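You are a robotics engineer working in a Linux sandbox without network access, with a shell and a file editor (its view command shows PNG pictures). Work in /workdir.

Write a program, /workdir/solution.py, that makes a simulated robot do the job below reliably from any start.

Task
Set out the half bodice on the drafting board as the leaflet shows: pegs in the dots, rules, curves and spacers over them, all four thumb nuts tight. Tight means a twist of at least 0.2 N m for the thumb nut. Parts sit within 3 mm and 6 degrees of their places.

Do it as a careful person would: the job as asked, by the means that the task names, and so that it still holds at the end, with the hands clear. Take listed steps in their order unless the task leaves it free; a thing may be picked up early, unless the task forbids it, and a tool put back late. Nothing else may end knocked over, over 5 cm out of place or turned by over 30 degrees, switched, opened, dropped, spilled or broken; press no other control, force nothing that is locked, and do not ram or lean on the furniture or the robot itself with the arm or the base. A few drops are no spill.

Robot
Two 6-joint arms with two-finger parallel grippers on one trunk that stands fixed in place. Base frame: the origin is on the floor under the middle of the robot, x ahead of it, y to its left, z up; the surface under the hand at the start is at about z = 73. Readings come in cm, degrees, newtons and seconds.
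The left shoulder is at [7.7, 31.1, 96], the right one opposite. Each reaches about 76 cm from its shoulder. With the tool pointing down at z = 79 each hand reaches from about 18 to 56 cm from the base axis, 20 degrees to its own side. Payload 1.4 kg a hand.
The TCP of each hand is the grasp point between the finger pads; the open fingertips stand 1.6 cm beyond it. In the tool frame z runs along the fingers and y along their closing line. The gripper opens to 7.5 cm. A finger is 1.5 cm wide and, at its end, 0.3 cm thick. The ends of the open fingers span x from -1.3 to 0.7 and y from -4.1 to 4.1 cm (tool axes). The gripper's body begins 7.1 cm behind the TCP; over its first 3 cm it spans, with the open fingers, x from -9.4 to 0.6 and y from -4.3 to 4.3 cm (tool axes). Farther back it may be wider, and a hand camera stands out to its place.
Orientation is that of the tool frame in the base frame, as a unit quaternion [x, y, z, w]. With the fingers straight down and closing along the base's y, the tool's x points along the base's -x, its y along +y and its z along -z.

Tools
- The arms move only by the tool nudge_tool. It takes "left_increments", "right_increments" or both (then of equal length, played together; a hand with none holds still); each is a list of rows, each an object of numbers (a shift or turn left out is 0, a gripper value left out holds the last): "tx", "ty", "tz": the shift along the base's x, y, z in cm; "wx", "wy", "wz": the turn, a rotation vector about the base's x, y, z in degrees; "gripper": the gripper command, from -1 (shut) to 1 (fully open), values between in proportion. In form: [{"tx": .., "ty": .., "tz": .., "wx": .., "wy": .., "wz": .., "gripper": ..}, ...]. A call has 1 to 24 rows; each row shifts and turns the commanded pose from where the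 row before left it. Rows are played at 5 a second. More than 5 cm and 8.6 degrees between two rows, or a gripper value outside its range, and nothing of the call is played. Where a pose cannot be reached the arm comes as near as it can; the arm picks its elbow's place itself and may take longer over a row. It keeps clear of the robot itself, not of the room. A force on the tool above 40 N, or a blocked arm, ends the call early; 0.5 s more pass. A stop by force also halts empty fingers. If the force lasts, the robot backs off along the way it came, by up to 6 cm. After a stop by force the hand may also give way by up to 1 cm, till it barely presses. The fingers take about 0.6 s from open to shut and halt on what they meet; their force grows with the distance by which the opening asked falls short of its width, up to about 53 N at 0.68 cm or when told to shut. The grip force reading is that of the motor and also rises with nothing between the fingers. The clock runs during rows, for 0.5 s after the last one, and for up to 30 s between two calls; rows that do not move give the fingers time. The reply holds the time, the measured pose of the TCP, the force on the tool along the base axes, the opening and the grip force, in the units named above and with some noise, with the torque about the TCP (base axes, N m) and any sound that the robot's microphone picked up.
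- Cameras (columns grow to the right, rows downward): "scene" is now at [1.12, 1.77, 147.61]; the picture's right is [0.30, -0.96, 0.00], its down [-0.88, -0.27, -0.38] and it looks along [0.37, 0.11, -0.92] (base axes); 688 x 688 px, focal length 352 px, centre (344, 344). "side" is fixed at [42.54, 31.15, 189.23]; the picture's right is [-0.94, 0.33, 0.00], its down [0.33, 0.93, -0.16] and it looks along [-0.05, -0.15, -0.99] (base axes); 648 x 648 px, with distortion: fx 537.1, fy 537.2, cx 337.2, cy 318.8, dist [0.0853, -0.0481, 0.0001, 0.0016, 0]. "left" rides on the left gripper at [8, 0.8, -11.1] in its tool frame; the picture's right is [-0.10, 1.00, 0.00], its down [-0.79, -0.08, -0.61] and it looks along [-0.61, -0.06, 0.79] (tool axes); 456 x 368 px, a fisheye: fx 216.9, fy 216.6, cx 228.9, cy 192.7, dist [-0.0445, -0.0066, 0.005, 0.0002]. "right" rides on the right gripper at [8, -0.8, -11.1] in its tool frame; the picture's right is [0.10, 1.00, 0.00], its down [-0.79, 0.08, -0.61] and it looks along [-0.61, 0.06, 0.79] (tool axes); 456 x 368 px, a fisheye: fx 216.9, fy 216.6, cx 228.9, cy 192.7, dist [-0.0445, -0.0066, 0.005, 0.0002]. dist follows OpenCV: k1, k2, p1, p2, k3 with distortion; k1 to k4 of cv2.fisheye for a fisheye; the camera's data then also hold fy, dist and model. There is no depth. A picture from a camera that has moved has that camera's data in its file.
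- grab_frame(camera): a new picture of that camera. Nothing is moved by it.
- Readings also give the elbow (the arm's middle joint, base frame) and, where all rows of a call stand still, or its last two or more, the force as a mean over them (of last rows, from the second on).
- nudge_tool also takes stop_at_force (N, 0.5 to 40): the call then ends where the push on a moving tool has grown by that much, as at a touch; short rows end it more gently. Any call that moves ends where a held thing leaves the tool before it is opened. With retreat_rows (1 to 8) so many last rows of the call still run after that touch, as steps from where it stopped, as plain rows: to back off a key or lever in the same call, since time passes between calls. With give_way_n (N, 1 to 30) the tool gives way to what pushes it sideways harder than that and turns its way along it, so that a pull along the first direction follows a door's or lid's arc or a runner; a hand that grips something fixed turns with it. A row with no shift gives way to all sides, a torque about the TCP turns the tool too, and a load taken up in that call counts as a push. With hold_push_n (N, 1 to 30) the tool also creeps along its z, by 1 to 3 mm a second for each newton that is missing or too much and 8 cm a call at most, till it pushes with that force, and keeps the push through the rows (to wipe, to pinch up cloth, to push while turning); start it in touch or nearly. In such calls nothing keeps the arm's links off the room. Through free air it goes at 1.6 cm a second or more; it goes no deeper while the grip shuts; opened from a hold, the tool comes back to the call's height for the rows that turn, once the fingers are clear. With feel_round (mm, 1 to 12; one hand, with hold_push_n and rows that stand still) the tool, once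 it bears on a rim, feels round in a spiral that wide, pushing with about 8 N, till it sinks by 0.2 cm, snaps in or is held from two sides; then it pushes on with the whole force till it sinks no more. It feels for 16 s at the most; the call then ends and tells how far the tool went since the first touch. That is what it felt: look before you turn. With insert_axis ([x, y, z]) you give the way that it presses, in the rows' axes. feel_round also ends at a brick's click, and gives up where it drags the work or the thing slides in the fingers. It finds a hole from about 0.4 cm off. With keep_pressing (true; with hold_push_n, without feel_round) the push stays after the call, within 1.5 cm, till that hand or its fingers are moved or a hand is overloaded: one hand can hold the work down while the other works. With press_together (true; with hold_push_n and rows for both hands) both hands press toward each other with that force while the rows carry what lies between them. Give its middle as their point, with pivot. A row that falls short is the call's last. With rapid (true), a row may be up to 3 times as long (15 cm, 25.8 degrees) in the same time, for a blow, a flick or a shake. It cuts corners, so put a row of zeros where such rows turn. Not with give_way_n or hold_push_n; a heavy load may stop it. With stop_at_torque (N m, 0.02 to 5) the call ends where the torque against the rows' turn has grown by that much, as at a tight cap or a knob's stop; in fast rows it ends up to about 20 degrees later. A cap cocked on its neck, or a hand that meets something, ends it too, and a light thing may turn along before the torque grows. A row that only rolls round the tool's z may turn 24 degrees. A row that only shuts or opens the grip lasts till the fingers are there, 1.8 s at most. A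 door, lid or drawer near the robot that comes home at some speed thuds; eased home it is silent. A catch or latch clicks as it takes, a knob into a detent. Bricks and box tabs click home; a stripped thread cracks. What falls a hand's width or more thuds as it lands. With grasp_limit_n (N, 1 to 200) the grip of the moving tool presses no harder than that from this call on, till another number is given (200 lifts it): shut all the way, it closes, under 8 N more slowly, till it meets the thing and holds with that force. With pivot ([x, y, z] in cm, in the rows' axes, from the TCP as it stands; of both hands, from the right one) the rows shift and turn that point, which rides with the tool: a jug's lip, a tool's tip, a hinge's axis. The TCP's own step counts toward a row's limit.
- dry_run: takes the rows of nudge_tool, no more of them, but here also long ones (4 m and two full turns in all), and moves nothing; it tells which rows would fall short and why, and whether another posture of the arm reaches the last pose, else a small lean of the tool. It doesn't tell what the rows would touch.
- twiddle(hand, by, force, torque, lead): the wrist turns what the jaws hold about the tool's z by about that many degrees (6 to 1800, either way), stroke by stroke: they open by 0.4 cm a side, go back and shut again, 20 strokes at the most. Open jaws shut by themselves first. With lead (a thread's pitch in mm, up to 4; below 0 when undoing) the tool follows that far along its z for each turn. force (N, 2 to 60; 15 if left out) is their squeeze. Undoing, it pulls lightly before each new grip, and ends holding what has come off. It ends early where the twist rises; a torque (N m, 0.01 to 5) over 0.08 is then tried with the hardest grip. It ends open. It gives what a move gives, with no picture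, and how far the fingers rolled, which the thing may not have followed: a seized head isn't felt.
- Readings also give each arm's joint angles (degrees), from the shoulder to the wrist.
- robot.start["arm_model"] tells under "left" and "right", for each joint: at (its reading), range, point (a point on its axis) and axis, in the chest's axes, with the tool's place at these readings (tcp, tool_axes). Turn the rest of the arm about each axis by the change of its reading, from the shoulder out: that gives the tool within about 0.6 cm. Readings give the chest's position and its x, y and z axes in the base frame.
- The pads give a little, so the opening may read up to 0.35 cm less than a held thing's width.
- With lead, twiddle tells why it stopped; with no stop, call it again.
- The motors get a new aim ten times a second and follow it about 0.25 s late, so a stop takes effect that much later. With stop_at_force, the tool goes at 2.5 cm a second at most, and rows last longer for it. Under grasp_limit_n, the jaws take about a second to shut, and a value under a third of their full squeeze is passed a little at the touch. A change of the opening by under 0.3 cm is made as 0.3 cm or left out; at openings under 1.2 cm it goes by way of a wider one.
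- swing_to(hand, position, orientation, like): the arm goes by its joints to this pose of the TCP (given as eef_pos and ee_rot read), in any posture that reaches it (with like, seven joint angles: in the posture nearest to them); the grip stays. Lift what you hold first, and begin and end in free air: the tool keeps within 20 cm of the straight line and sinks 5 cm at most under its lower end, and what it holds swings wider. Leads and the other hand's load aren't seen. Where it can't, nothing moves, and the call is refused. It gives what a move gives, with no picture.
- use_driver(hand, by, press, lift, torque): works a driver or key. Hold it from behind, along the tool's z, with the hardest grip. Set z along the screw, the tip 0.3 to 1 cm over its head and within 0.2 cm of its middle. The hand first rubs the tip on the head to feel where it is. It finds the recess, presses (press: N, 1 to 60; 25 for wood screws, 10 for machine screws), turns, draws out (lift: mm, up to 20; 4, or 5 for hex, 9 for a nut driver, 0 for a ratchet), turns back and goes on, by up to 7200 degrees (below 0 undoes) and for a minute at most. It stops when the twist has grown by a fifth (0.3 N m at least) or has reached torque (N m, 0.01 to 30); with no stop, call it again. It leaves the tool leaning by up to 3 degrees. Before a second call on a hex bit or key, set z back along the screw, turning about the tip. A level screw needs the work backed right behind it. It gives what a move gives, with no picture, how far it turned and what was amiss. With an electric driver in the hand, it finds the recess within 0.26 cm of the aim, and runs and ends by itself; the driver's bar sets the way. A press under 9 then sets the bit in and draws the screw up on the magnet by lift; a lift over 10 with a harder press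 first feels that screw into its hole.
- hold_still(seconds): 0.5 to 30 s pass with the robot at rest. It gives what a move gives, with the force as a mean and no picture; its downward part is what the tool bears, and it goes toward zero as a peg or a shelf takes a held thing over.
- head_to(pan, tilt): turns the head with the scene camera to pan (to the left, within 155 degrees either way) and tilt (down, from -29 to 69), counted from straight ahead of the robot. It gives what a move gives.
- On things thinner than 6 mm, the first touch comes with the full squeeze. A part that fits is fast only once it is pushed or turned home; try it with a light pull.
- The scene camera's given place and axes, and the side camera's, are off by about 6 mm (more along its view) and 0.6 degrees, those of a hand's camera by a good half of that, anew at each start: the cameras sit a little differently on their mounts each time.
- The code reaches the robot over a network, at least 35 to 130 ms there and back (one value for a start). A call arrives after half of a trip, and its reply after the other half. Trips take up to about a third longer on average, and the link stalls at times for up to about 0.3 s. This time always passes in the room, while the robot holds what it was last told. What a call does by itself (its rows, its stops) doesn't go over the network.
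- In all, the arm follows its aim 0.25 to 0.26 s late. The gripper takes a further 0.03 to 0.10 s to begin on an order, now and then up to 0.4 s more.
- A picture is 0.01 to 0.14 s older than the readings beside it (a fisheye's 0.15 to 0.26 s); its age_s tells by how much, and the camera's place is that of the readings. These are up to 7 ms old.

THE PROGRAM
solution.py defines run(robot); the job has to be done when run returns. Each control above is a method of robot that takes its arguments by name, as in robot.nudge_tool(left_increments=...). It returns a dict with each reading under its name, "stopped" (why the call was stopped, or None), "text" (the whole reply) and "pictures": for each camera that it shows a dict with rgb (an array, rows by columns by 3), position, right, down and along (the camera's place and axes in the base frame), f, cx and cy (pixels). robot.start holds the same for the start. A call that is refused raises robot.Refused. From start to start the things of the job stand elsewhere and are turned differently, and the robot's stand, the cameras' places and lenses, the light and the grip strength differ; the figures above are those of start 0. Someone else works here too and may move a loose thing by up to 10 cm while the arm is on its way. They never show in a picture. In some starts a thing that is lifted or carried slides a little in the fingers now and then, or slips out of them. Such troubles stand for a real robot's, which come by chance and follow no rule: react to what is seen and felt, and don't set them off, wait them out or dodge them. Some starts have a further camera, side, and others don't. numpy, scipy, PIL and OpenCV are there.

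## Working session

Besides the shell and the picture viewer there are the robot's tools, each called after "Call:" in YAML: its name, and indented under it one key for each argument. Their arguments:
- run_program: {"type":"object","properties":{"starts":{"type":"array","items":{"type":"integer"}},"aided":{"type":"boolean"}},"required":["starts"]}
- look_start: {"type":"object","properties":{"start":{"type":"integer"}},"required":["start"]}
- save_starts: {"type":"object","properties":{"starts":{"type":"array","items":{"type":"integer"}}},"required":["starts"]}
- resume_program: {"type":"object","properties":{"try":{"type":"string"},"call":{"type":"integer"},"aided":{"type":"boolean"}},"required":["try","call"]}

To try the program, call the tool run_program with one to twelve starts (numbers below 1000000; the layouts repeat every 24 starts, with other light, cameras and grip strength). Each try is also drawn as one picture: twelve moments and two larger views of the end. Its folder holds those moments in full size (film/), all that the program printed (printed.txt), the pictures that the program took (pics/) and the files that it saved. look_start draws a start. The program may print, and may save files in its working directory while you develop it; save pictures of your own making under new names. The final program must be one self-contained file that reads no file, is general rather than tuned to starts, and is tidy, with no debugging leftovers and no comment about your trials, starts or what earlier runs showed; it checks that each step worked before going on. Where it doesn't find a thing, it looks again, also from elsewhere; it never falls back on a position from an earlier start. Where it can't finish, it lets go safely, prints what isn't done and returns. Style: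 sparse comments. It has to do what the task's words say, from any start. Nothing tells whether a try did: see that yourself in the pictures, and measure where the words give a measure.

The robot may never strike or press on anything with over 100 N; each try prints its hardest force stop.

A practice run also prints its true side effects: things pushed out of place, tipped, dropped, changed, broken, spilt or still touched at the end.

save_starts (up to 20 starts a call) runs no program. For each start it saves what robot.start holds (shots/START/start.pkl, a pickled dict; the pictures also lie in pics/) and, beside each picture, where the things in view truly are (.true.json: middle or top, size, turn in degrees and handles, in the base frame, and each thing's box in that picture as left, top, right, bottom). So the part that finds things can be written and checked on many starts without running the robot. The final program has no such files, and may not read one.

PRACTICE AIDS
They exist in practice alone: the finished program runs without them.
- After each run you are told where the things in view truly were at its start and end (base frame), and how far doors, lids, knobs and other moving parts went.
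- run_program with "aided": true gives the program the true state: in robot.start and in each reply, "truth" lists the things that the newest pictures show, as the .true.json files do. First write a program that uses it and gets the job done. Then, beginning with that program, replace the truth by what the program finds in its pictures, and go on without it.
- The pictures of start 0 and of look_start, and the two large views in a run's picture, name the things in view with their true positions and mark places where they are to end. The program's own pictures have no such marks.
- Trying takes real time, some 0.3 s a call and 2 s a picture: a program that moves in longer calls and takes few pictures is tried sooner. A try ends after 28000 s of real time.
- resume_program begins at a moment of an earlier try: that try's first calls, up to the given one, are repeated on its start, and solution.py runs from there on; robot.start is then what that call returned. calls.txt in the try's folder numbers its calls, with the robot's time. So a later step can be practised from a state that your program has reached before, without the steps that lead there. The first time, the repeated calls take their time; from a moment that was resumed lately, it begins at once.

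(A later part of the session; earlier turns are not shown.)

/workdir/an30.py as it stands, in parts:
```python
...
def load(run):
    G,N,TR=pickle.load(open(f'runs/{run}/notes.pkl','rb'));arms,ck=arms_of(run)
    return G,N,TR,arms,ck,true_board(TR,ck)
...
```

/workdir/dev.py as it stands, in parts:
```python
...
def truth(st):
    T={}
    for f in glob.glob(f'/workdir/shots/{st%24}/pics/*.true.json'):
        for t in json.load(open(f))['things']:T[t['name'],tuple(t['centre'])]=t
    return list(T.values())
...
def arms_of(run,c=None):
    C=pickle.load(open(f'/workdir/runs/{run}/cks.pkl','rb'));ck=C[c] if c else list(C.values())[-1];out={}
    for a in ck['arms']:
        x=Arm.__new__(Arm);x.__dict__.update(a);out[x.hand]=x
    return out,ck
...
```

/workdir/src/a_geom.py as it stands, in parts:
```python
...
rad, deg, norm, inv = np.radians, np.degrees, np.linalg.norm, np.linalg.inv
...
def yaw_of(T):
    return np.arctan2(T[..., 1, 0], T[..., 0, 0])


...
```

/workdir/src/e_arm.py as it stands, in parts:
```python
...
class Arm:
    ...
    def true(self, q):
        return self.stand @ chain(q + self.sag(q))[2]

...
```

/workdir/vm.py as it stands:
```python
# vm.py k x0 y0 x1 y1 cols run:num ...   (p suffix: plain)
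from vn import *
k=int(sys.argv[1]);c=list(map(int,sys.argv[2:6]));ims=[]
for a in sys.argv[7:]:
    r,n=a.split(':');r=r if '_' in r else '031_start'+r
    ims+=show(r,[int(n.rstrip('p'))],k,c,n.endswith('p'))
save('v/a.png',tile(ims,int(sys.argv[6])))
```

```bash
cd /workdir; for s in 4 6 8 10; do echo == $s; grep -v ' held \| board \|CHECK\| aim \| down ' runs/031_start$s/notes.txt | tail -22 | head -12 | cut -c1-330; done
```

```text
== 4
c460 t830 w616 stock [('orange', array([47.84, 60.17, 73.  ])), ('yellow', array([45.98, 47.18, 73.  ])), ('purple', array([ 28.69, -31.4 ,  73.  ])), ('pink', array([ 42.77, -31.66,  73.  ])), ('teal', array([ 60.01, -26.59,  73.  ])), ('nut', array([ 65.71, -15.51,  73.  ])), ('nut', array([ 71.48, -21.52,  73.  ])), ('nut', a
c460 t830 w616 PLAN the spacer at the mid point right True 8.19 tilt 42.00 [-16.  74.  47.  21.   3.   5.] [62. 48. 93.  1. -0.  1.]
c464 t847 w621 sight #464 spacer 0.00 0 [0.4 0.4] moved [-37.  -4.] 0.00
c464 t847 w621 sight #464 spacer 0.17 8 [0.11 0.03] moved [1.34 3.09] -0.00
c467 t853 w628 stock [('orange', array([47.85, 60.17, 73.  ])), ('yellow', array([45.93, 47.19, 73.  ])), ('purple', array([ 28.69, -31.4 ,  73.  ])), ('pink', array([ 42.77, -31.66,  73.  ])), ('teal', array([ 60.01, -26.58,  73.  ])), ('nut', array([ 65.71, -15.51,  73.  ])), ('nut', array([ 71.47, -21.53,  73.  ])), ('nut', a
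c467 t853 w628 TROUBLE nothing for the spacer at the mid point is in sight and in reach
c468 t853 w634 stock [('orange', array([47.84, 60.17, 73.  ])), ('yellow', array([45.98, 47.19, 73.  ])), ('purple', array([ 28.69, -31.4 ,  73.  ])), ('pink', array([ 42.77, -31.66,  73.  ])), ('teal', array([ 60.01, -26.58,  73.  ])), ('nut', array([ 65.71, -15.51,  73.  ])), ('nut', array([ 71.48, -21.52,  73.  ])), ('nut', a
c468 t853 w635 TROUBLE nothing for the spacer at the mid point is in sight and in reach
c469 t853 w639 stock [('orange', array([47.85, 60.17, 73.  ])), ('yellow', array([45.98, 47.19, 73.  ])), ('purple', array([ 28.69, -31.4 ,  73.  ])), ('pink', array([ 42.77, -31.66,  73.  ])), ('teal', array([ 60.01, -26.59,  73.  ])), ('nut', array([ 65.71, -15.51,  73.  ])), ('nut', array([ 71.48, -21.52,  73.  ])), ('nut', a
c469 t853 w640 TROUBLE nothing for the spacer at the mid point is in sight and in reach
c470 t853 w645 stock [('orange', array([47.84, 60.17, 73.  ])), ('yellow', array([45.93, 47.19, 73.  ])), ('purple', array([ 28.69, -31.4 ,  73.  ])), ('pink', array([ 42.77, -31.66,  73.  ])), ('teal', array([ 60.01, -26.59,  73.  ])), ('nut', array([ 65.71, -15.51,  73.  ])), ('nut', array([ 71.48, -21.53,  73.  ])), ('nut', a
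c470 t853 w645 TROUBLE nothing for the spacer at the mid point is in sight and in reach
== 6
c712 t1078 w861 stock [('orange', array([40.  , 59.67, 73.  ])), ('yellow', array([35.35, 46.32, 73.  ])), ('purple', array([ 27.92, -29.96,  73.  ])), ('pink', array([ 42.2 , -37.63,  73.  ])), ('teal', array([ 54.04, -19.8 ,  73.  ])), ('nut', array([62.1 , -6.27, 73.  ])), ('nut', array([ 69.53, -13.59,  73.  ])), ('nut', arr
c712 t1078 w861 TROUBLE nothing for the spacer at the mid point is in sight and in reach
c713 t1078 w866 stock [('orange', array([40.  , 59.67, 73.  ])), ('yellow', array([35.34, 46.32, 73.  ])), ('purple', array([ 27.92, -29.95,  73.  ])), ('pink', array([ 42.2 , -37.66,  73.  ])), ('teal', array([ 54.04, -19.8 ,  73.  ])), ('nut', array([ 69.53, -13.6 ,  73.  ])), ('nut', array([62.1 , -6.28, 73.  ])), ('nut', arr
c713 t1078 w866 TROUBLE nothing for the spacer at the mid point is in sight and in reach
c714 t1078 w870 stock [('orange', array([40.  , 59.67, 73.  ])), ('yellow', array([35.34, 46.32, 73.  ])), ('purple', array([ 27.92, -29.96,  73.  ])), ('pink', array([ 42.2 , -37.65,  73.  ])), ('teal', array([ 54.03, -19.79,  73.  ])), ('nut', array([62.11, -6.27, 73.  ])), ('nut', array([ 69.53, -13.6 ,  73.  ])), ('nut', arr
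c714 t1078 w870 TROUBLE nothing for the spacer at the mid point is in sight and in reach
c715 t1078 w874 stock [('orange', array([40.  , 59.67, 73.  ])), ('yellow', array([35.34, 46.32, 73.  ])), ('purple', array([ 27.92, -29.96,  73.  ])), ('pink', array([ 42.2 , -37.66,  73.  ])), ('teal', array([ 54.03, -19.8 ,  73.  ])), ('nut', array([62.1 , -6.28, 73.  ])), ('nut', array([ 69.53, -13.61,  73.  ])), ('nut', arr
c715 t1078 w875 TROUBLE nothing for the spacer at the mid point is in sight and in reach
c716 t1078 w879 stock [('orange', array([40.  , 59.67, 73.  ])), ('yellow', array([35.35, 46.32, 73.  ])), ('purple', array([ 27.92, -29.96,  73.  ])), ('pink', array([ 42.21, -37.63,  73.  ])), ('teal', array([ 54.03, -19.79,  73.  ])), ('nut', array([62.1 , -6.28, 73.  ])), ('nut', array([ 69.54, -13.59,  73.  ])), ('nut', arr
c716 t1078 w879 TROUBLE nothing for the spacer at the mid point is in sight and in reach
c717 t1078 w883 stock [('orange', array([40.  , 59.67, 73.  ])), ('yellow', array([35.34, 46.32, 73.  ])), ('purple', array([ 27.92, -29.96,  73.  ])), ('pink', array([ 42.19, -37.66,  73.  ])), ('teal', array([ 54.03, -19.81,  73.  ])), ('nut', array([ 69.54, -13.59,  73.  ])), ('nut', array([62.1 , -6.29, 73.  ])), ('nut', arr
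c717 t1078 w883 TROUBLE nothing for the spacer at the mid point is in sight and in reach
== 8
c786 t1254 w1034 stock [('orange', array([32.72, 61.49, 73.  ])), ('yellow', array([46.23, 52.84, 73.  ])), ('purple', array([ 27.03, -31.14,  73.  ])), ('pink', array([ 47.8 , -34.43,  73.  ])), ('teal', array([ 43.51, -18.51,  73.  ])), ('nut', array([ 71.82, -10.15,  73.  ])), ('nut', array([ 68.68, -15.48,  73.  ])), ('nut',
c786 t1254 w1034 TROUBLE nothing for the spacer at the mid point is in sight and in reach
c787 t1254 w1038 stock [('orange', array([32.73, 61.49, 73.  ])), ('yellow', array([46.23, 52.84, 73.  ])), ('purple', array([ 27.03, -31.14,  73.  ])), ('pink', array([ 47.8 , -34.43,  73.  ])), ('teal', array([ 43.51, -18.51,  73.  ])), ('nut', array([ 71.81, -10.16,  73.  ])), ('nut', array([ 68.69, -15.5 ,  73.  ])), ('nut',
c787 t1254 w1039 TROUBLE nothing for the spacer at the mid point is in sight and in reach
c788 t1254 w1043 stock [('orange', array([32.72, 61.49, 73.  ])), ('yellow', array([46.23, 52.84, 73.  ])), ('purple', array([ 27.03, -31.14,  73.  ])), ('pink', array([ 47.8 , -34.43,  73.  ])), ('teal', array([ 43.51, -18.51,  73.  ])), ('nut', array([ 71.82, -10.15,  73.  ])), ('nut', array([ 68.67, -15.48,  73.  ])), ('nut',
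c788 t1254 w1043 TROUBLE nothing for the spacer at the mid point is in sight and in reach
c789 t1254 w1047 stock [('orange', array([32.72, 61.49, 73.  ])), ('yellow', array([46.23, 52.84, 73.  ])), ('purple', array([ 27.02, -31.14,  73.  ])), ('pink', array([ 47.8 , -34.43,  73.  ])), ('teal', array([ 43.51, -18.51,  73.  ])), ('nut', array([ 68.69, -15.49,  73.  ])), ('nut', array([ 71.81, -10.15,  73.  ])), ('nut',
c789 t1254 w1047 TROUBLE nothing for the spacer at the mid point is in sight and in reach
c790 t1254 w1052 stock [('orange', array([32.73, 61.49, 73.  ])), ('yellow', array([46.23, 52.84, 73.  ])), ('purple', array([ 27.03, -31.14,  73.  ])), ('pink', array([ 47.8 , -34.43,  73.  ])), ('teal', array([ 43.51, -18.51,  73.  ])), ('nut', array([ 71.81, -10.15,  73.  ])), ('nut', array([ 68.68, -15.49,  73.  ])), ('nut',
c790 t1254 w1052 TROUBLE nothing for the spacer at the mid point is in sight and in reach
c791 t1254 w1056 stock [('orange', array([32.73, 61.49, 73.  ])), ('yellow', array([46.23, 52.84, 73.  ])), ('purple', array([ 27.02, -31.14,  73.  ])), ('pink', array([ 47.8 , -34.43,  73.  ])), ('teal', array([ 43.51, -18.5 ,  73.  ])), ('nut', array([ 71.82, -10.15,  73.  ])), ('nut', array([ 68.68, -15.48,  73.  ])), ('nut',
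c791 t1254 w1056 TROUBLE nothing for the spacer at the mid point is in sight and in reach
== 10
c727 t1134 w988 stock [('orange', array([44.89, 58.63, 73.  ])), ('yellow', array([39.76, 45.91, 73.  ])), ('purple', array([ 24.09, -28.86,  73.  ])), ('pink', array([ 38.3 , -28.29,  73.  ])), ('teal', array([ 47.32, -25.54,  73.  ])), ('nut', array([ 60.11, -22.7 ,  73.  ])), ('nut', array([ 61.06, -16.29,  73.  ])), ('nut', 
c727 t1134 w988 TROUBLE nothing for the spacer at the mid point is in sight and in reach
c728 t1134 w993 stock [('orange', array([44.89, 58.63, 73.  ])), ('yellow', array([39.77, 45.91, 73.  ])), ('purple', array([ 24.09, -28.86,  73.  ])), ('pink', array([ 38.3 , -28.29,  73.  ])), ('teal', array([ 47.33, -25.54,  73.  ])), ('nut', array([ 60.11, -22.69,  73.  ])), ('nut', array([ 61.06, -16.29,  73.  ])), ('nut', 
c728 t1134 w993 TROUBLE nothing for the spacer at the mid point is in sight and in reach
c729 t1134 w998 stock [('orange', array([44.89, 58.63, 73.  ])), ('yellow', array([39.76, 45.91, 73.  ])), ('purple', array([ 24.09, -28.86,  73.  ])), ('pink', array([ 38.3 , -28.29,  73.  ])), ('teal', array([ 47.32, -25.54,  73.  ])), ('nut', array([ 60.12, -22.7 ,  73.  ])), ('nut', array([ 61.07, -16.3 ,  73.  ])), ('nut', 
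c729 t1134 w998 TROUBLE nothing for the spacer at the mid point is in sight and in reach
c730 t1134 w1002 stock [('orange', array([44.89, 58.63, 73.  ])), ('yellow', array([39.77, 45.91, 73.  ])), ('purple', array([ 24.09, -28.86,  73.  ])), ('pink', array([ 38.3 , -28.29,  73.  ])), ('teal', array([ 47.32, -25.54,  73.  ])), ('nut', array([ 60.11, -22.69,  73.  ])), ('nut', array([ 61.07, -16.29,  73.  ])), ('nut',
c730 t1134 w1002 TROUBLE nothing for the spacer at the mid point is in sight and in reach
c731 t1134 w1007 stock [('orange', array([44.89, 58.63, 73.  ])), ('yellow', array([39.77, 45.91, 73.  ])), ('purple', array([ 24.09, -28.86,  73.  ])), ('pink', array([ 38.3 , -28.29,  73.  ])), ('teal', array([ 47.33, -25.55,  73.  ])), ('nut', array([ 60.12, -22.7 ,  73.  ])), ('nut', array([ 61.07, -16.29,  73.  ])), ('nut',
c731 t1134 w1007 TROUBLE nothing for the spacer at the mid point is in sight and in reach
c732 t1134 w1012 stock [('orange', array([44.9 , 58.63, 73.  ])), ('yellow', array([39.77, 45.91, 73.  ])), ('purple', array([ 24.09, -28.86,  73.  ])), ('pink', array([ 38.29, -28.29,  73.  ])), ('teal', array([ 47.32, -25.54,  73.  ])), ('nut', array([ 60.11, -22.69,  73.  ])), ('nut', array([ 61.07, -16.29,  73.  ])), ('nut',
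c732 t1134 w1012 TROUBLE nothing for the spacer at the mid point is in sight and in reach
```

View /workdir/runs/031_start11/film.png

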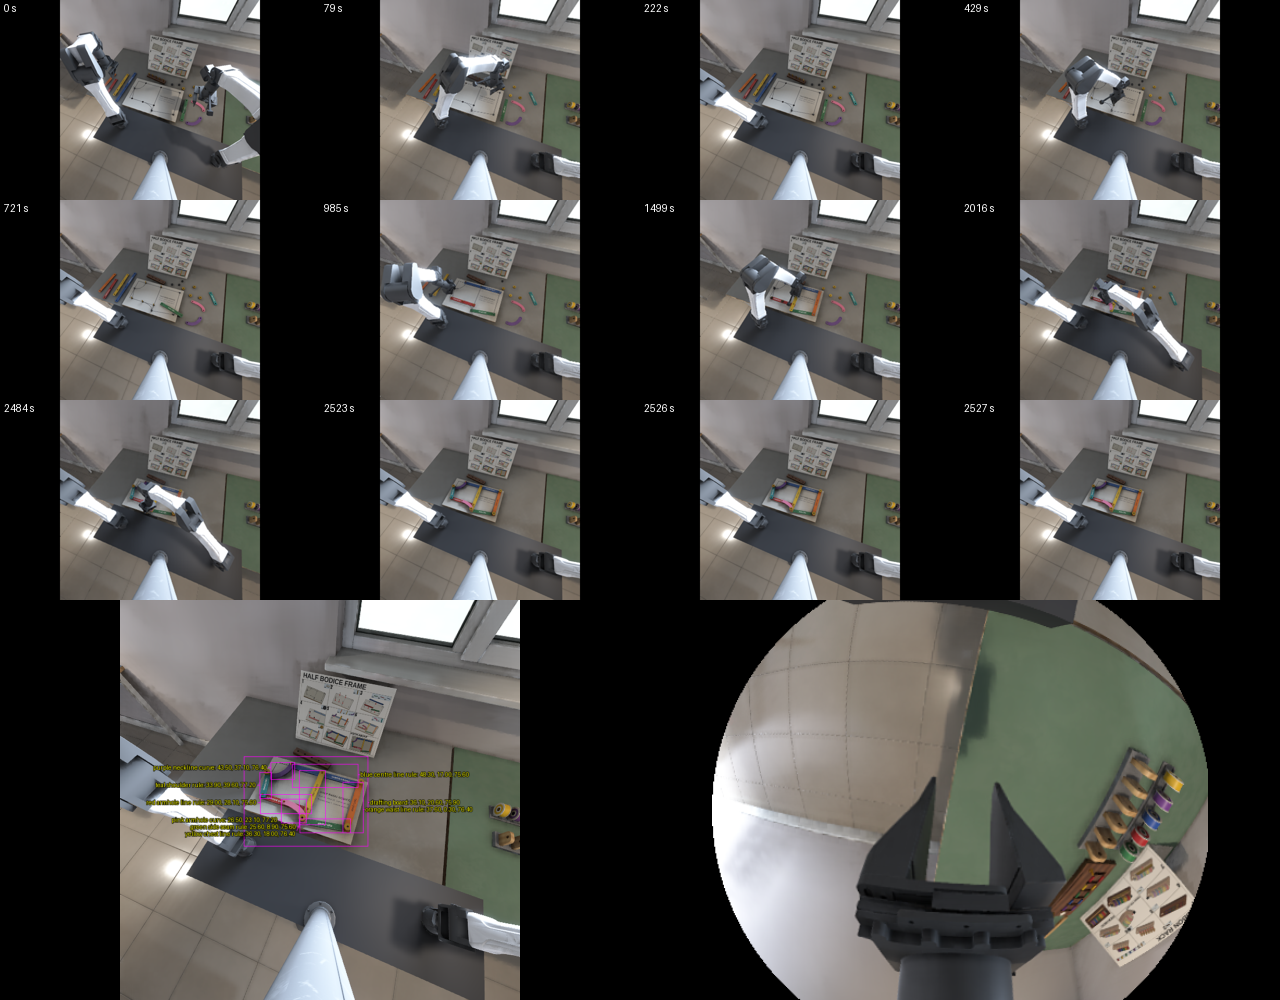

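```bash
cd /workdir; cat > an32.py <<'E'
from dev import *
for s in (4,5,6,8,10,2,3,11):
    arms,ck=arms_of(f'031_start{s}')
    print(s,'board',ck['job']['board'][:2,3],deg(yaw_of(ck['job']['board'])).round(),'rack',ck['job']['rack'][:2,3],'leaflet',ck['job']['leaflet'][:2,3])
    print('  ',[(t['name'],None if t['pose'] is None else t['pose'][:3,3].round(1).tolist()) for t in ck['things'] if not t['placed'] and t['name'] in('nut','spacer')],[(n,T[:3,3].round(1).tolist()) for n,T in ck['job']['empty_spots']])
E
python3 an32.py; for s in 4 5 6 8 10 2 3 11; do echo == $s; grep 'sight #.* \(spacer\|nut\)' runs/031_start$s/notes.txt | awk '$7<0.6' | cut -c1-120; done; python3 - <<'E'
import json,glob
for s in (4,):
    T={}
    for f in glob.glob(f'/workdir/shots/{s}/pics/*.true.json'):
        for t in json.load(open(f))['things']:T[t['name'],tuple(t['centre'])]=t
    for t in T.values(): print(t['name'],t['centre'],t.get('size'))
E
```

```text
4 board [37.41 11.69] -87.0 rack [57.2 27.8] leaflet [67.81 10.9 ]
   [('nut', [71.5, -21.5, 73.0]), ('nut', [65.7, -15.5, 73.0]), ('nut', [53.7, -15.7, 73.0]), ('nut', [61.5, -9.1, 73.0]), ('spacer', [77.2, -48.1, 73.0])] [('spacer', [57.5, 10.5, 73.0]), ('spacer', [38.9, -48.3, 73.0]), ('spacer', [63.2, -48.2, 73.0]), ('spacer', [55.7, -48.3, 73.0]), ('spacer', [66.3, -48.2, 73.0])]
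5 board [33.07 16.88] -90.0 rack [56.  25.4] leaflet [62.57 19.  ]
   [('nut', [54.3, 11.4, 73.0]), ('nut', [67.1, -14.7, 73.0]), ('nut', [66.7, -23.7, 73.0]), ('nut', [55.8, -6.4, 73.0]), ('spacer', [79.5, -43.7, 73.0])] [('spacer', [52.5, 6.5, 73.0]), ('spacer', [55.7, -43.6, 73.0]), ('spacer', [22.4, -43.4, 73.0]), ('spacer', [45.4, -43.6, 73.0]), ('spacer', [51.6, -43.6, 73.0])]
6 board [38.2  13.37] -91.0 rack [56.9 25.7] leaflet [68.  11.8]
   [('nut', [67.9, -22.5, 73.0]), ('nut', [62.1, -6.3, 73.0]), ('nut', [69.5, -13.6, 73.0]), ('nut', [61.4, -24.5, 73.0]), ('spacer', [63.5, 8.4, 73.0])] []
8 board [31.62 17.56] -91.0 rack [53.9 31.1] leaflet [60.82 18.7 ]
   [('nut', [71.8, -10.2, 73.0]), ('nut', [68.7, -15.5, 73.0]), ('nut', [55.9, -15.6, 73.0]), ('nut', [32.0, -18.1, 73.0]), ('spacer', [80.3, -43.4, 73.0])] [('spacer', [53.7, 13.0, 73.0]), ('spacer', [18.5, 51.0, 73.0])]
10 board [33.08 11.92] -93.0 rack [55.1 25.4] leaflet [61.98 11.2 ]
   [('nut', [60.1, -22.7, 73.0]), ('nut', [61.1, -16.3, 73.0]), ('nut', [53.6, -20.5, 73.0]), ('nut', [42.0, -37.4, 73.0]), ('spacer', [58.5, 12.3, 73.0])] []
2 board [36.49 17.48] -93.0 rack [58.1 31.4] leaflet [66.29 25.3 ]
   [('nut', [74.1, -20.1, 73.0])] [('peg', [59.4, 31.7, 73.5])]
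3 board [32.46 13.08] -91.0 rack [53.  23.9] leaflet [62.86 14.5 ]
   [('nut', [70.6, -12.9, 73.0]), ('nut', None)] [('nut', [52.4, 5.8, 73.0]), ('nut', [18.0, 72.8, 73.0]), ('nut', [42.1, 73.1, 73.0]), ('nut', [21.3, 81.4, 73.0])]
11 board [36.01 20.49] -89.0 rack [56.  26.6] leaflet [67.31 19.  ]
   [('nut', None)] []
== 4
c376 t663 w479 sight #376 spacer 0.30 14 [0.04 0.03] moved [-1.7   4.31] -0.00
c376 t663 w479 sight #376 spacer 0.23 11 [0.04 0.04] moved [-3.36 -1.83] -0.00
c383 t685 w492 sight #383 spacer 0.34 16 [0.04 0.04] moved [-5.43  5.34] 0.00
c385 t688 w494 sight #385 spacer 0.57 27 [0.04 0.03] moved [-0.   -0.43] 0.00
c407 t727 w526 sight #407 spacer 0.15 7 [0.07 0.04] moved [-0.5  1.3] 0.00
c413 t745 w536 sight #413 spacer 0.34 16 [0.04 0.04] moved [-6.06  5.84] -0.00
c450 t809 w586 sight #450 spacer 0.00 0 [0.4 0.4] moved [-40.   -5.5] 0.00
c450 t809 w586 sight #450 spacer 0.19 9 [0.08 0.03] moved [1.27 1.65] 0.00
c456 t825 w598 sight #456 spacer 0.00 0 [0.4 0.4] moved [15.5 -5.5] 0.00
c456 t825 w598 sight #456 spacer 0.00 0 [0.4 0.4] moved [-22.   -5.5] 0.00
c456 t825 w598 sight #456 spacer 0.13 6 [0.09 0.03] moved [1.32 1.22] -0.00
c464 t847 w621 sight #464 spacer 0.00 0 [0.4 0.4] moved [-37.  -4.] 0.00
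c464 t847 w621 sight #464 spacer 0.17 8 [0.11 0.03] moved [1.34 3.09] -0.00
== 5
c507 t819 w652 sight #507 spacer 0.00 0 [0.4 0.4] moved [0. 0.] 0.00
c571 t923 w760 sight #571 spacer 0.11 5 [0.06 0.04] moved [-21.08  -6.08] -0.00
c571 t923 w760 sight #571 spacer 0.13 6 [0.06 0.04] moved [ 1.9  -1.19] 0.00
c577 t937 w770 sight #577 spacer 0.23 11 [0.03 0.06] moved [-15.47  -8.07] -0.00
c577 t937 w770 sight #577 spacer 0.00 0 [0.4 0.4] moved [39.5 -8.5] -0.00
c577 t937 w770 sight #577 spacer 0.17 8 [0.05 0.04] moved [-0.27 -0.58] -0.00
c583 t951 w780 sight #583 spacer 0.13 6 [0.09 0.04] moved [-0.05 -1.73] -0.00
c652 t1082 w889 sight #652 spacer 0.11 5 [0.06 0.07] moved [ 16.33 -12.12] 0.00
c652 t1082 w889 sight #652 spacer 0.21 10 [0.04 0.04] moved [-21.27  -6.11] 0.00
c652 t1082 w889 sight #652 spacer 0.19 9 [0.06 0.04] moved [ 1.88 -1.23] 0.00
== 6
c637 t978 w730 sight #637 spacer 0.26 12 [0.03 0.04] moved [-6.55  2.11] 0.00
c639 t981 w732 sight #639 spacer 0.51 24 [0.03 0.02] moved [-1.52  1.63] 0.00
c642 t984 w734 sight #642 spacer 0.53 25 [0.03 0.02] moved [ 1.44 -1.01] 0.00
c664 t1017 w776 sight #664 spacer 0.23 11 [0.05 0.03] moved [-2.56  7.28] -0.00
== 8
c718 t1135 w927 sight #718 spacer 0.00 0 [0.4 0.4] moved [0. 0.] 0.00
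c725 t1153 w937 sight #725 spacer 0.00 0 [0.4 0.4] moved [0. 0.] 0.00
c731 t1170 w948 sight #731 spacer 0.26 12 [0.04 0.04] moved [-6.3   1.87] 0.00
== 10
c652 t1039 w885 sight #652 spacer 0.21 10 [0.04 0.04] moved [-7.03  5.56] -0.00
c657 t1044 w888 sight #657 spacer 0.53 25 [0.04 0.02] moved [0.25 0.15] 0.00
== 2
c1221 t1872 w1512 sight #1221 spacer 0.55 26 [0.04 0.03] moved [-1.23  1.66] 0.00
== 3
c1922 t2756 w3372 sight #1922 nut 0.00 0 [0.4 0.4] moved [0. 0.] 0.00
c1928 t2772 w3380 sight #1928 nut 0.00 0 [0.4 0.4] moved [0. 0.] 0.00
c1967 t2859 w3502 sight #1967 nut 0.00 0 [0.4 0.4] moved [0. 0.] 0.00
c1979 t2875 w3519 sight #1979 nut 0.00 0 [0.4 0.4] moved [0. 0.] 0.00
== 11
drafting board [37.3, 11.6, 75.9] [47.0, 30.0, 5.8]
brass peg [57.6, 35.5, 75.8] [0.8, 0.8, 4.6]
brass peg [57.6, 31.5, 75.8] [0.8, 0.8, 4.6]
brass peg [57.6, 27.5, 75.8] [0.8, 0.8, 4.6]
brass peg [57.6, 23.5, 75.8] [0.8, 0.8, 4.6]
brass peg [57.6, 19.5, 75.8] [0.8, 0.8, 4.6]
blue centre line rule [39.2, 40.8, 73.4] [35.6, 2.6, 0.8]
red armhole line rule [32.4, 53.5, 73.4] [22.9, 2.6, 0.8]
green side seam rule [32.0, -18.2, 73.4] [20.6, 2.6, 0.8]
yellow chest line rule [46.0, 47.1, 73.4] [26.7, 2.6, 0.8]
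orange waist line rule [47.9, 60.1, 73.4] [24.2, 2.6, 0.8]
purple neckline curve [29.1, -30.0, 73.4] [10.0, 11.3, 0.8]
teal shoulder rule [59.7, -26.8, 73.4] [13.1, 2.6, 0.8]
pink armhole curve [41.4, -31.1, 73.4] [12.6, 7.5, 0.8]
black spacer [59.1, -1.4, 73.4] [2.2, 2.1, 0.8]
black spacer [57.8, 10.4, 73.4] [2.2, 2.1, 0.8]
```

```bash
cd /workdir; python3 vm.py 2 80 40 380 300 2 4:376 5:507 8:718 3:1922; grep -B3 -A2 'sight #507' runs/031_start5/notes.txt | cut -c1-200;  grep -B3 -A2 'sight #718' runs/031_start8/notes.txt | cut -c1-200
```

```text
c504 t814 w649 confirm #504 blue 0.94 166 True [0.41 0.01 2.  ] [-0.06 -1.18  0.17]
c504 t814 w649 CHECKPOINT
c504 t814 w649 PLAN the spacer at the nape point left True 1.70 tilt 0.00 [-31.  68.  51.  58.   1.  95.] [ 14.  34. 112.  32.   0.   1.]
c507 t819 w652 sight #507 spacer 0.00 0 [0.4 0.4] moved [0. 0.] 0.00
c510 t828 w660 stock [('orange', array([32.32, 67.04, 73.  ])), ('yellow', array([41.25, 51.6 , 73.  ])), ('purple', array([ 20.72, -23.02,  73.  ])), ('pink', array([ 38.38, -27.92,  73.  ])), ('teal
c510 t828 w660 CHECKPOINT
c713 t1128 w924 CHECKPOINT
c713 t1128 w924 PLAN the spacer at the nape point left True 1.41 tilt 0.00 [-26.  68.  53.  59.  -2.  81.] [ 13.  33. 115.  33.  -2.   2.]
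c716 t1132 w926 sight #716 spacer 0.90 28 [0.02 0.02] moved [1.64 1.28] 0.00
c718 t1135 w927 sight #718 spacer 0.00 0 [0.4 0.4] moved [0. 0.] 0.00
c722 t1146 w935 stock [('orange', array([32.72, 61.49, 73.  ])), ('yellow', array([46.23, 52.84, 73.  ])), ('purple', array([ 27.02, -31.14,  73.  ])), ('pink', array([ 47.8 , -34.43,  73.  ])), ('tea
c722 t1146 w935 CHECKPOINT
```

View /workdir/v/a.png

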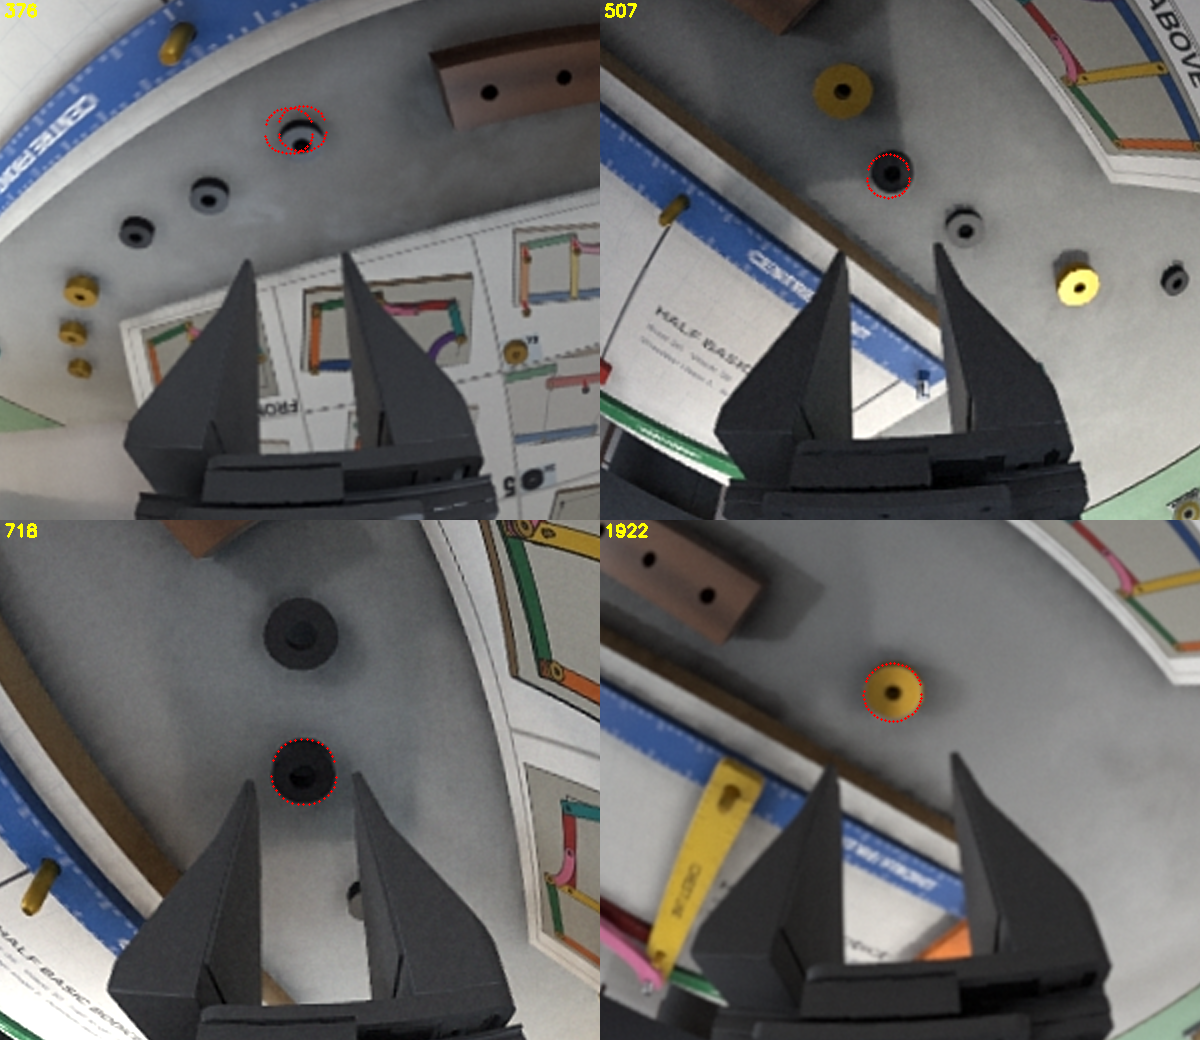

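```bash
cd /workdir; echo 9; grep -v ' held \| board \|CHECK\| aim \| down \| stock ' runs/031_start9/notes.txt | cut -c1-170 | tail -22 | head -14; echo 2;  grep -v ' held \| board \|CHECK\| aim \| down \| stock \| dip \|MISSED\|TRUTH' runs/031_start2/notes.txt | cut -c1-170 | head -70; cat runs/031_start2/printed.txt | tail -20
```

```text
9
c165 t389 w246 PLAN the peg at the chest point left True 3.60 tilt 28.00 [-8. 53. 77. 25. -2.  5.] [-25.  44.  94.  18.  -0.   7.]
c169 t402 w252 sight #169 peg 0.48 11 [0.06 0.03] moved [4.51 1.96] 0.00
c171 t404 w253 sight #171 peg 0.50 9 [0.38 0.11] moved [0.01 0.02] -0.00
c175 t414 w262 PLAN the peg at the chest point left True 3.62 tilt 28.00 [-13.  55.  73.  27.  -4.   1.] [-25.  44.  94.  18.  -0.   7.]
c179 t427 w268 sight #179 peg 0.35 8 [0.08 0.04] moved [-0.28  3.09] -0.00
c179 t427 w269 sight #179 peg 0.52 12 [0.06 0.03] moved [3.68 2.12] -0.00
c181 t429 w270 sight #181 peg 0.43 9 [0.08 0.03] moved [-0.17 -0.33] -0.00
c185 t439 w281 PLAN the peg at the chest point left True 3.62 tilt 28.00 [-13.  55.  73.  27.  -4.   1.] [-25.  44.  94.  18.  -0.   7.]
c189 t452 w287 sight #189 peg 0.48 11 [0.1  0.03] moved [1.82 1.83] -0.00
c191 t453 w289 sight #191 peg 0.47 9 [0.11 0.03] moved [ 2.06 -0.16] -0.00
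c195 t463 w298 PLAN the peg at the chest point left True 3.62 tilt 28.00 [-13.  55.  73.  27.  -4.   1.] [-25.  44.  94.  18.  -0.   7.]
c199 t476 w305 sight #199 peg 0.43 10 [0.06 0.03] moved [0.26 2.24] -0.00
c199 t476 w305 sight #199 peg 0.35 8 [0.08 0.03] moved [0.84 1.95] -0.00
c202 t484 w313 EXC Traceback (most recent call last):
2
c98 t246 w133 PLAN the peg at the neck point left True 1.13 tilt 10.00 [11. 63. 53. 48.  1. 13.] [-0. 41. 93. 29. -0.  5.]
c102 t258 w138 sight #102 peg 0.87 20 [0.04 0.02] moved [9.62 3.18] 0.00
c104 t260 w139 sight #104 peg 0.65 15 [0.04 0.02] moved [1.11 0.8 ] -0.00
c106 t264 w141 grip peg off [5.33 1.44 6.81] width 0.63
c108 t268 w143 STOP stopped in row 5 (left hand): the force on the tool passed its limit at 40 N (the readings are from after the stop); the commanded pose is now the mea
c108 t268 w143 SHORT left_eef_pos: [57.91, 40.87, 82.62]
c235 t426 w276 TROUBLE the peg does not go on
c247 t450 w297 PLAN the peg at the neck point left True 0.49 tilt 0.00 [-37.  40.  92.  42.  -0.  -2.] [ 1. 51. 77. 46. -1. -5.]
c251 t465 w305 sight #251 peg 1.00 23 [0.03 0.03] moved [-4.51  2.78] 32.98
c253 t466 w306 sight #253 peg 1.00 23 [0.03 0.03] moved [ 0.65 -0.8 ] -0.00
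c255 t470 w308 grip peg off [ 0.92 -0.79  0.25] width 0.66
c292 t524 w354 confirm #292 peg 0.92 23 True [ 0.5  -0.49  0.02] [ 0.04 -0.14 -0.  ]
c292 t524 w354 PLAN the peg at the chest point left True 1.46 tilt 0.00 [  3.  63.  54.  57.  -1. -86.] [-21.  56.  68.  51.  -0.   4.]
c295 t530 w358 sight #295 peg 0.83 19 [0.02 0.04] moved [12.63  1.89] 0.00
c297 t532 w359 sight #297 peg 0.87 20 [0.02 0.04] moved [2.27 0.94] 0.00
c298 t534 w360 PLAN the peg at the chest point left True 1.46 tilt 0.00 [  7.  64.  52.  58.  -1. -81.] [-21.  56.  68.  51.  -0.   4.]
c301 t537 w362 sight #301 peg 0.61 14 [0.03 0.04] moved [10.15  2.96] 0.00
c303 t539 w363 sight #303 peg 0.61 14 [0.02 0.03] moved [3.03 0.37] 0.00
c306 t542 w366 sight #306 peg 0.54 7 [0.03 0.06] moved [1.86 1.99] -0.00
c310 t551 w376 PLAN the peg at the chest point left True 1.46 tilt 0.00 [  3.  63.  54.  57.  -1. -86.] [-21.  56.  68.  51.  -0.   4.]
c314 t564 w383 sight #314 peg 1.00 23 [0.02 0.04] moved [12.21  1.85] 0.00
c316 t566 w384 sight #316 peg 0.91 21 [0.02 0.04] moved [2.25 0.7 ] 0.00
c319 t569 w386 sight #319 peg 0.70 16 [0.02 0.04] moved [3.53 1.74] -0.00
c320 t571 w387 PLAN the peg at the chest point left True 1.46 tilt 0.00 [  7.  64.  52.  58.  -1. -81.] [-21.  56.  68.  51.  -0.   4.]
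c323 t574 w389 sight #323 peg 0.78 18 [0.02 0.06] moved [7.5  2.72] 0.00
c325 t576 w391 sight #325 peg 0.52 12 [0.02 0.05] moved [1.83 1.1 ] 0.00
c327 t580 w393 grip peg off [ 0.81 -0.24  1.8 ] width 0.63
c342 t604 w416 confirm #342 peg 0.92 23 True [-0.06 -0.32 -0.39] [-0.03 -0.22 -0.  ]
c342 t604 w416 PLAN the peg at the shoulder point left True 1.48 tilt 0.00 [ 12.  63.  53.  58.  -1. -86.] [ 15.  19. 133.  23.  -1.   0.]
c346 t612 w420 sight #346 peg 0.96 22 [0.02 0.04] moved [10.13  4.38] -0.00
c348 t614 w422 sight #348 peg 0.87 20 [0.02 0.04] moved [ 1.25 -0.02] -0.00
c351 t617 w424 sight #351 peg 0.91 21 [0.01 0.04] moved [ 0.46 -0.21] 0.00
c354 t620 w426 sight #354 peg 0.87 20 [0.01 0.04] moved [1.63 1.59] -0.00
c357 t623 w428 sight #357 peg 1.00 12 [0.02 0.05] moved [0.2  0.21] -0.00
c359 t627 w431 grip peg off [-5.45 -0.6  -6.82] width 0.66
c362 t631 w434 STOP stopped in row 2 (left hand): the force on the tool passed its limit at 40 N (the readings are from after the stop); the commanded pose is now the mea
c362 t631 w434 SHORT left_eef_pos: [62.17, 37.63, 82.13]
c362 t631 w434 TROUBLE the left arm was stopped on its way: stopped in row 2 (left hand): the force on the tool passed its limit at 40 N (the readings are from after the 
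c363 t632 w435 STOP stopped in row 4 (left hand): the force on the tool passed its limit at 40 N (the readings are from after the stop); the commanded pose is now the mea
c363 t632 w435 SHORT left_eef_pos: [61.6, 37.51, 81.09]
c375 t659 w458 PLAN the peg at the shoulder point left True 0.46 tilt 0.00 [-42.  26. 116.  32.  -0.   3.] [ 15.  19. 133.  23.  -1.   0.]
c379 t674 w464 sight #379 peg 1.00 23 [0.03 0.03] moved [-0.8   0.54] 42.82
c381 t676 w465 sight #381 peg 0.87 20 [0.03 0.03] moved [ 0.14 -0.16] 0.00
c383 t680 w467 grip peg off [-0.34 -0.24 -0.36] width 0.66
c421 t730 w506 confirm #421 peg 0.96 24 True [-0.15 -0.46 -0.18] [ 0.05 -0.02  0.  ]
c421 t730 w506 PLAN the peg at the mid point left True 1.51 tilt 0.00 [  2.  64.  52.  58.  -1. -86.] [-11.  17. 135.  22.  -1.   3.]
c424 t736 w509 sight #424 peg 0.70 16 [0.02 0.04] moved [10.08  2.81] 0.00
c426 t738 w510 sight #426 peg 0.96 22 [0.01 0.04] moved [ 1.05 -0.33] 0.00
c428 t742 w512 grip peg off [1.9  0.39 4.86] width 0.63
c431 t747 w514 STOP stopped in row 3 (left hand): the force on the tool passed its limit at 40 N (the readings are from after the stop); the commanded pose is now the mea
c431 t747 w514 SHORT left_eef_pos: [62.32, 28.49, 82.72]
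c431 t747 w514 TROUBLE the left arm was stopped on its way: stopped in row 3 (left hand): the force on the tool passed its limit at 40 N (the readings are from after the 
c432 t748 w515 STOP stopped in row 4 (left hand): the force on the tool passed its limit at 40 N (the readings are from after the stop); the commanded pose is now the mea
c432 t748 w515 SHORT left_eef_pos: [62.21, 28.4, 82.32]
c443 t771 w532 PLAN the peg at the mid point left True 0.49 tilt 0.00 [-19.  27. 116.  32.  -1.  -4.] [-11.  17. 135.  22.  -1.   3.]
c447 t785 w537 sight #447 peg 1.00 23 [0.03 0.02] moved [-1.86  0.43] 13.09
c449 t787 w538 sight #449 peg 1.00 23 [0.03 0.02] moved [-0.05  0.28] 0.00
c451 t790 w540 grip peg off [ 0.1   0.15 -0.95] width 0.66
c513 t866 w611 confirm #513 peg 0.92 23 True [ 0.05 -0.16 -0.3 ] [-0.01 -0.13 -0.  ]
c513 t866 w611 PLAN the peg at the arm point left True 1.69 tilt 0.00 [  -2.   63.   54.   57.   -1. -100.] [-34.  23. 126.  25.  -0.   1.]
c517 t873 w615 sight #517 peg 0.65 15 [0.02 0.04] moved [11.42  2.46] -0.00
c519 t875 w617 sight #519 peg 0.91 21 [0.02 0.04] moved [ 1.48 -0.34] -0.00
c522 t878 w619 sight #522 peg 0.83 19 [0.02 0.04] moved [3.86 0.4 ] -0.00
c523 t880 w619 PLAN the peg at the arm point left True 3.29 tilt 10.00 [  1.  67.  48.  57.   9. -97.] [-34.  31. 115.  38.  -0.   1.]
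c527 t887 w624 sight #527 peg 0.61 14 [0.02 0.04] moved [-1.52 -1.08] 0.00
c529 t889 w625 sight #529 peg 0.87 20 [0.02 0.04] moved [-1.99  1.67] 0.00
c531 t893 w628 grip peg off [ -2.57  -0.25 -11.1 ] width 0.66
c551 t922 w655 confirm #551 peg 0.88 22 True [0.25 0.1  0.05] [ 0.05  0.2  -0.  ]
c551 t922 w656 PLAN the green part right True 0.80 tilt 0.00 [ 31.  43. 102.  38.  -2.  26.] [ 64.  55.  73.  55.  -2. -31.]
c557 t942 w666 sight #557 green 0.90 138 [0.02 0.01] moved [ 1.29 -2.05] 1.53
```

```bash
cd /workdir; cat > an33.py <<'E'
from dev import *
np.set_printoptions(precision=2,suppress=True,linewidth=250)
for s in range(1,13):
    arms,ck=arms_of(f'031_start{s}')
    T=[t for t in truth(s) if t['name']=='drafting board'][0]
    print(s,'board off',ck['job']['board'][:2,3]-T['centre'][:2],round(deg(yaw_of(ck['job']['board']))-T['yaw'],2))
    for h,a in arms.items():
        e=a.errors;print('  ',h[0],deg(e[:6]),e[6:9]*100,deg(e[9:11]),e[11:14],deg(e[14:17]),e[17:20])
E
python3 an33.py
```

```text
1 board off [0.16 0.21] -0.39
   l [ 0.26  0.54 -0.4  -1.48  0.42  0.59] [0.3  1.25 9.33] [ 0.11 -0.78] [-0.55  0.2   0.09] [0.23 0.03 0.1 ] [ 0.23 -0.07 -0.04]
   r [-0.57  0.35  0.26 -0.75 -2.63  0.06] [ 0.66  1.25 10.46] [-0.17 -1.14] [ 0.22 -0.19  0.05] [ 0.01  0.04 -0.1 ] [ 0.04 -0.27  0.06]
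2 board off [-0.21 -0.72] 0.12
   l [ 0.01  0.55 -0.71  6.1   0.71 -1.9 ] [ 0.66  1.89 12.92] [-0.09 -0.9 ] [ 2.1  -0.32 -0.53] [-0.01 -0.03  0.52] [0.16 0.02 0.5 ]
   r [-0.17  0.46 -0.61 -3.26  0.76 -0.06] [ 0.5   1.33 11.47] [-0.51 -0.63] [-1.81 -0.59  0.46] [0.21 0.11 0.09] [ 0.1  -0.11 -0.97]
3 board off [-0.14  0.08] -0.17
   l [ 0.05  0.88 -0.25 -1.63  0.37 -0.92] [ 0.5   1.54 11.76] [ 0.05 -1.35] [-0.71  0.23  0.1 ] [-0.1  -0.24  0.11] [0.25 0.37 0.45]
   r [-0.44  0.05 -0.48 -3.44 -0.75 -4.7 ] [ 0.85  1.57 10.44] [-0.43 -0.53] [-1.68  0.26  0.29] [-0.12 -0.04 -0.28] [-0.07 -0.2   0.37]
4 board off [0.11 0.09] 0.62
   l [-0.09 -0.16  0.16 -1.71 -1.31 -1.74] [ 0.55  1.99 11.01] [ 0.13 -0.6 ] [-0.36 -0.05  0.16] [-0.13  0.24 -0.07] [ 0.02 -0.19 -0.39]
   r [-0.25 -0.51 -0.52 -4.81 -0.01 -2.13] [1.02 1.62 8.04] [0.14 0.03] [-1.81  0.37  0.24] [-0.05  0.25  0.04] [-0.32  0.23  0.11]
5 board off [-0.43 -0.12] -0.28
   l [-0.25  0.39 -0.34  1.89 -0.6   2.86] [ 0.59  1.96 12.26] [-0.11 -0.92] [ 0.42 -0.29 -0.16] [-0.22  0.07 -0.06] [ 0.25  0.17 -0.48]
   r [ 0.07  0.27 -0.24  2.19  0.6  -2.14] [0.64 1.5  6.23] [-0.24 -0.98] [ 0.28  0.11 -0.15] [-0.18  0.35  0.21] [-0.25  0.22 -0.09]
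6 board off [0.5  0.27] -0.74
   l [-0.23  0.03 -1.08 -3.49  0.51 -1.61] [ 0.39  1.19 17.01] [0.16 0.04] [-1.27  0.66  0.25] [-0.35 -0.33  0.12] [-0.26  0.25  0.43]
   r [-0.01  0.54 -0.2  -0.75  1.38  0.4 ] [ 0.55  1.18 14.94] [-0.14 -0.42] [0.04 0.48 0.35] [ 0.08 -0.07 -0.08] [-0.22  0.12  0.09]
7 board off [0.2  0.17] 0.32
   l [-0.22  0.72 -0.62 -1.45 -0.71  2.74] [ 0.3   1.68 13.99] [ 0.06 -1.03] [-0.49  0.01  0.01] [-0.19  0.07 -0.19] [-0.15 -0.08  0.3 ]
   r [-0.06 -0.23 -0.54  1.13 -0.84  3.15] [ 0.91  1.74 11.4 ] [-0.19 -0.55] [ 0.66 -0.18 -0.22] [ 0.    0.14 -0.09] [ 0.16 -0.32  0.62]
8 board off [0.02 0.16] -0.19
   l [0.85 0.21 0.01 0.07 2.25 3.7 ] [ 0.73  1.6  12.65] [ 0.11 -1.06] [ 0.2   0.1  -0.09] [-0.08 -0.26 -0.52] [-0.18 -0.3   1.01]
   r [ 0.18 -0.16 -0.43  1.54  0.69 -2.73] [ 0.63  1.67 10.15] [-0.21 -0.63] [ 0.79  0.4  -0.28] [-0.43  0.17  0.21] [ 0.18 -0.1  -0.42]
9 board off [0.54 0.09] -0.41
   l [ 0.75  0.3   0.03 -3.53  3.02 -2.83] [ 0.45  0.76 11.55] [ 0.21 -0.62] [-0.82  0.79  0.35] [0.02 0.21 0.11] [ 0.22 -0.32  0.26]
   r [-0.5   0.25 -0.34  3.11 -2.44 -4.83] [0.58 1.93 7.72] [-0.48 -0.75] [ 1.85 -0.09 -0.19] [-0.08 -0.   -0.07] [-0.11 -0.01 -0.47]
10 board off [-0.02 -0.18] -0.14
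   l [ 0.25  0.65 -0.52  0.2   1.12 -1.2 ] [ 0.77  1.52 10.82] [ 0.15 -1.04] [ 0.01  0.08 -0.03] [-0.37 -0.36  0.08] [ 0.01  0.07 -0.21]
   r [-0.82  0.43 -0.22  2.26 -1.86  0.69] [0.76 1.71 7.44] [-0.22 -0.96] [ 0.86 -0.31 -0.1 ] [-0.02  0.32 -0.21] [ 0.08 -0.54 -0.52]
11 board off [-0.19 -0.11] 0.24
   l [0.56 0.45 0.23 1.39 1.29 1.15] [ 0.39  1.39 11.18] [ 0.23 -0.81] [ 0.65 -0.14  0.06] [-0.15  0.21 -0.25] [-0.09  0.38  0.23]
   r [ 0.64  0.19 -0.27  1.72  2.2  -3.34] [0.58 1.62 9.04] [-0.28 -0.74] [ 0.78  0.25 -0.07] [-0.25 -0.34 -0.24] [-0.06  0.1  -0.43]
12 board off [0.18 0.05] 0.52
   l [ 0.15  0.36 -0.85  0.09 -1.36  0.46] [ 0.5   1.71 11.79] [-0.06 -0.64] [-0.14 -0.34 -0.12] [ 0.35 -0.05  0.22] [0.32 0.1  0.1 ]
   r [ 0.91 -0.34 -0.02  0.81  1.06 -0.64] [0.69 1.95 8.97] [-0.26 -0.45] [ 1.11 -0.1   0.02] [-0.05  0.02 -0.  ] [-0.04 -0.16  0.24]
```

```bash
cd /workdir; python3 - <<'E'
from dev import *
for t in truth(2): print(t['name'],t['centre'],t.get('size'),t.get('yaw'))
arms,ck=arms_of('031_start2');print(ck['job']['leaflet'],ck['job']['rack'])
E
grep -n '' runs/031_start2/calls.txt | sed -n '355,366p' | cut -c1-260; grep 'STOP' runs/031_start2/notes.txt | head -3; python3 vm.py 1 0 0 456 368 3 2:346 2:351 2:357 2:104 9:169 9:171
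```

```text
drafting board [36.7, 18.2, 75.9] [47.0, 30.0, 5.8] -93.0
brass peg [57.9, 40.3, 75.8] [0.8, 0.8, 4.6] 95.0
brass peg [58.3, 36.3, 75.8] [0.8, 0.8, 4.6] 95.0
brass peg [58.6, 32.3, 75.8] [0.8, 0.8, 4.6] 95.0
brass peg [59.0, 28.3, 75.8] [0.8, 0.8, 4.6] 95.0
blue centre line rule [41.5, 45.5, 73.4] [35.6, 2.6, 0.8] 0.0
red armhole line rule [33.8, 60.7, 73.4] [22.9, 2.6, 0.8] -8.0
green side seam rule [33.5, -10.5, 73.4] [20.6, 2.6, 0.8] 7.0
yellow chest line rule [33.9, 50.3, 73.4] [26.7, 2.6, 0.8] -180.0
orange waist line rule [39.1, 67.2, 73.4] [24.2, 2.6, 0.8] 176.0
purple neckline curve [29.9, -25.5, 73.4] [10.0, 11.3, 0.8] -101.0
teal shoulder rule [55.9, -21.9, 73.4] [13.1, 2.6, 0.8] 44.0
pink armhole curve [43.4, -22.1, 73.4] [12.6, 7.5, 0.8] -94.0
black spacer [58.6, 17.0, 73.4] [2.2, 2.1, 0.8] 78.0
black spacer [56.0, 10.4, 73.4] [2.2, 2.1, 0.8] 124.0
black spacer [59.0, 2.5, 73.4] [2.2, 2.1, 0.8] 105.0
[[ 1.    0.03  0.   66.29]
 [-0.03  1.    0.   25.3 ]
 [ 0.    0.    1.   73.  ]
 [ 0.    0.    0.    1.  ]] [[-0.07 -1.    0.   58.1 ]
 [ 1.   -0.07  0.   31.4 ]
 [ 0.    0.    1.   73.  ]
 [ 0.    0.    0.    1.  ]]
355:355 622.0 s nudge_tool
356:356 623.8 s nudge_tool
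357:357 623.9 s grab_frame
358:358 625.5 s nudge_tool
359:359 627.1 s nudge_tool
360:360 628.9 s nudge_tool
361:361 630.7 s nudge_tool
362:362 631.5 s nudge_tool
363:363 632.9 s nudge_tool
364:364 633.7 s swing_to
365:365 639.1 s nudge_tool
366:366 641.5 s nudge_tool
c108 t268 w143 STOP stopped in row 5 (left hand): the force on the tool passed its limit at 40 N (the readings are from after the stop); the commanded pose is now the measured one
c362 t631 w434 STOP stopped in row 2 (left hand): the force on the tool passed its limit at 40 N (the readings are from after the stop); the commanded pose is now the measured one
c363 t632 w435 STOP stopped in row 4 (left hand): the force on the tool passed its limit at 40 N (the readings are from after the stop); the commanded pose is now the measured one
```

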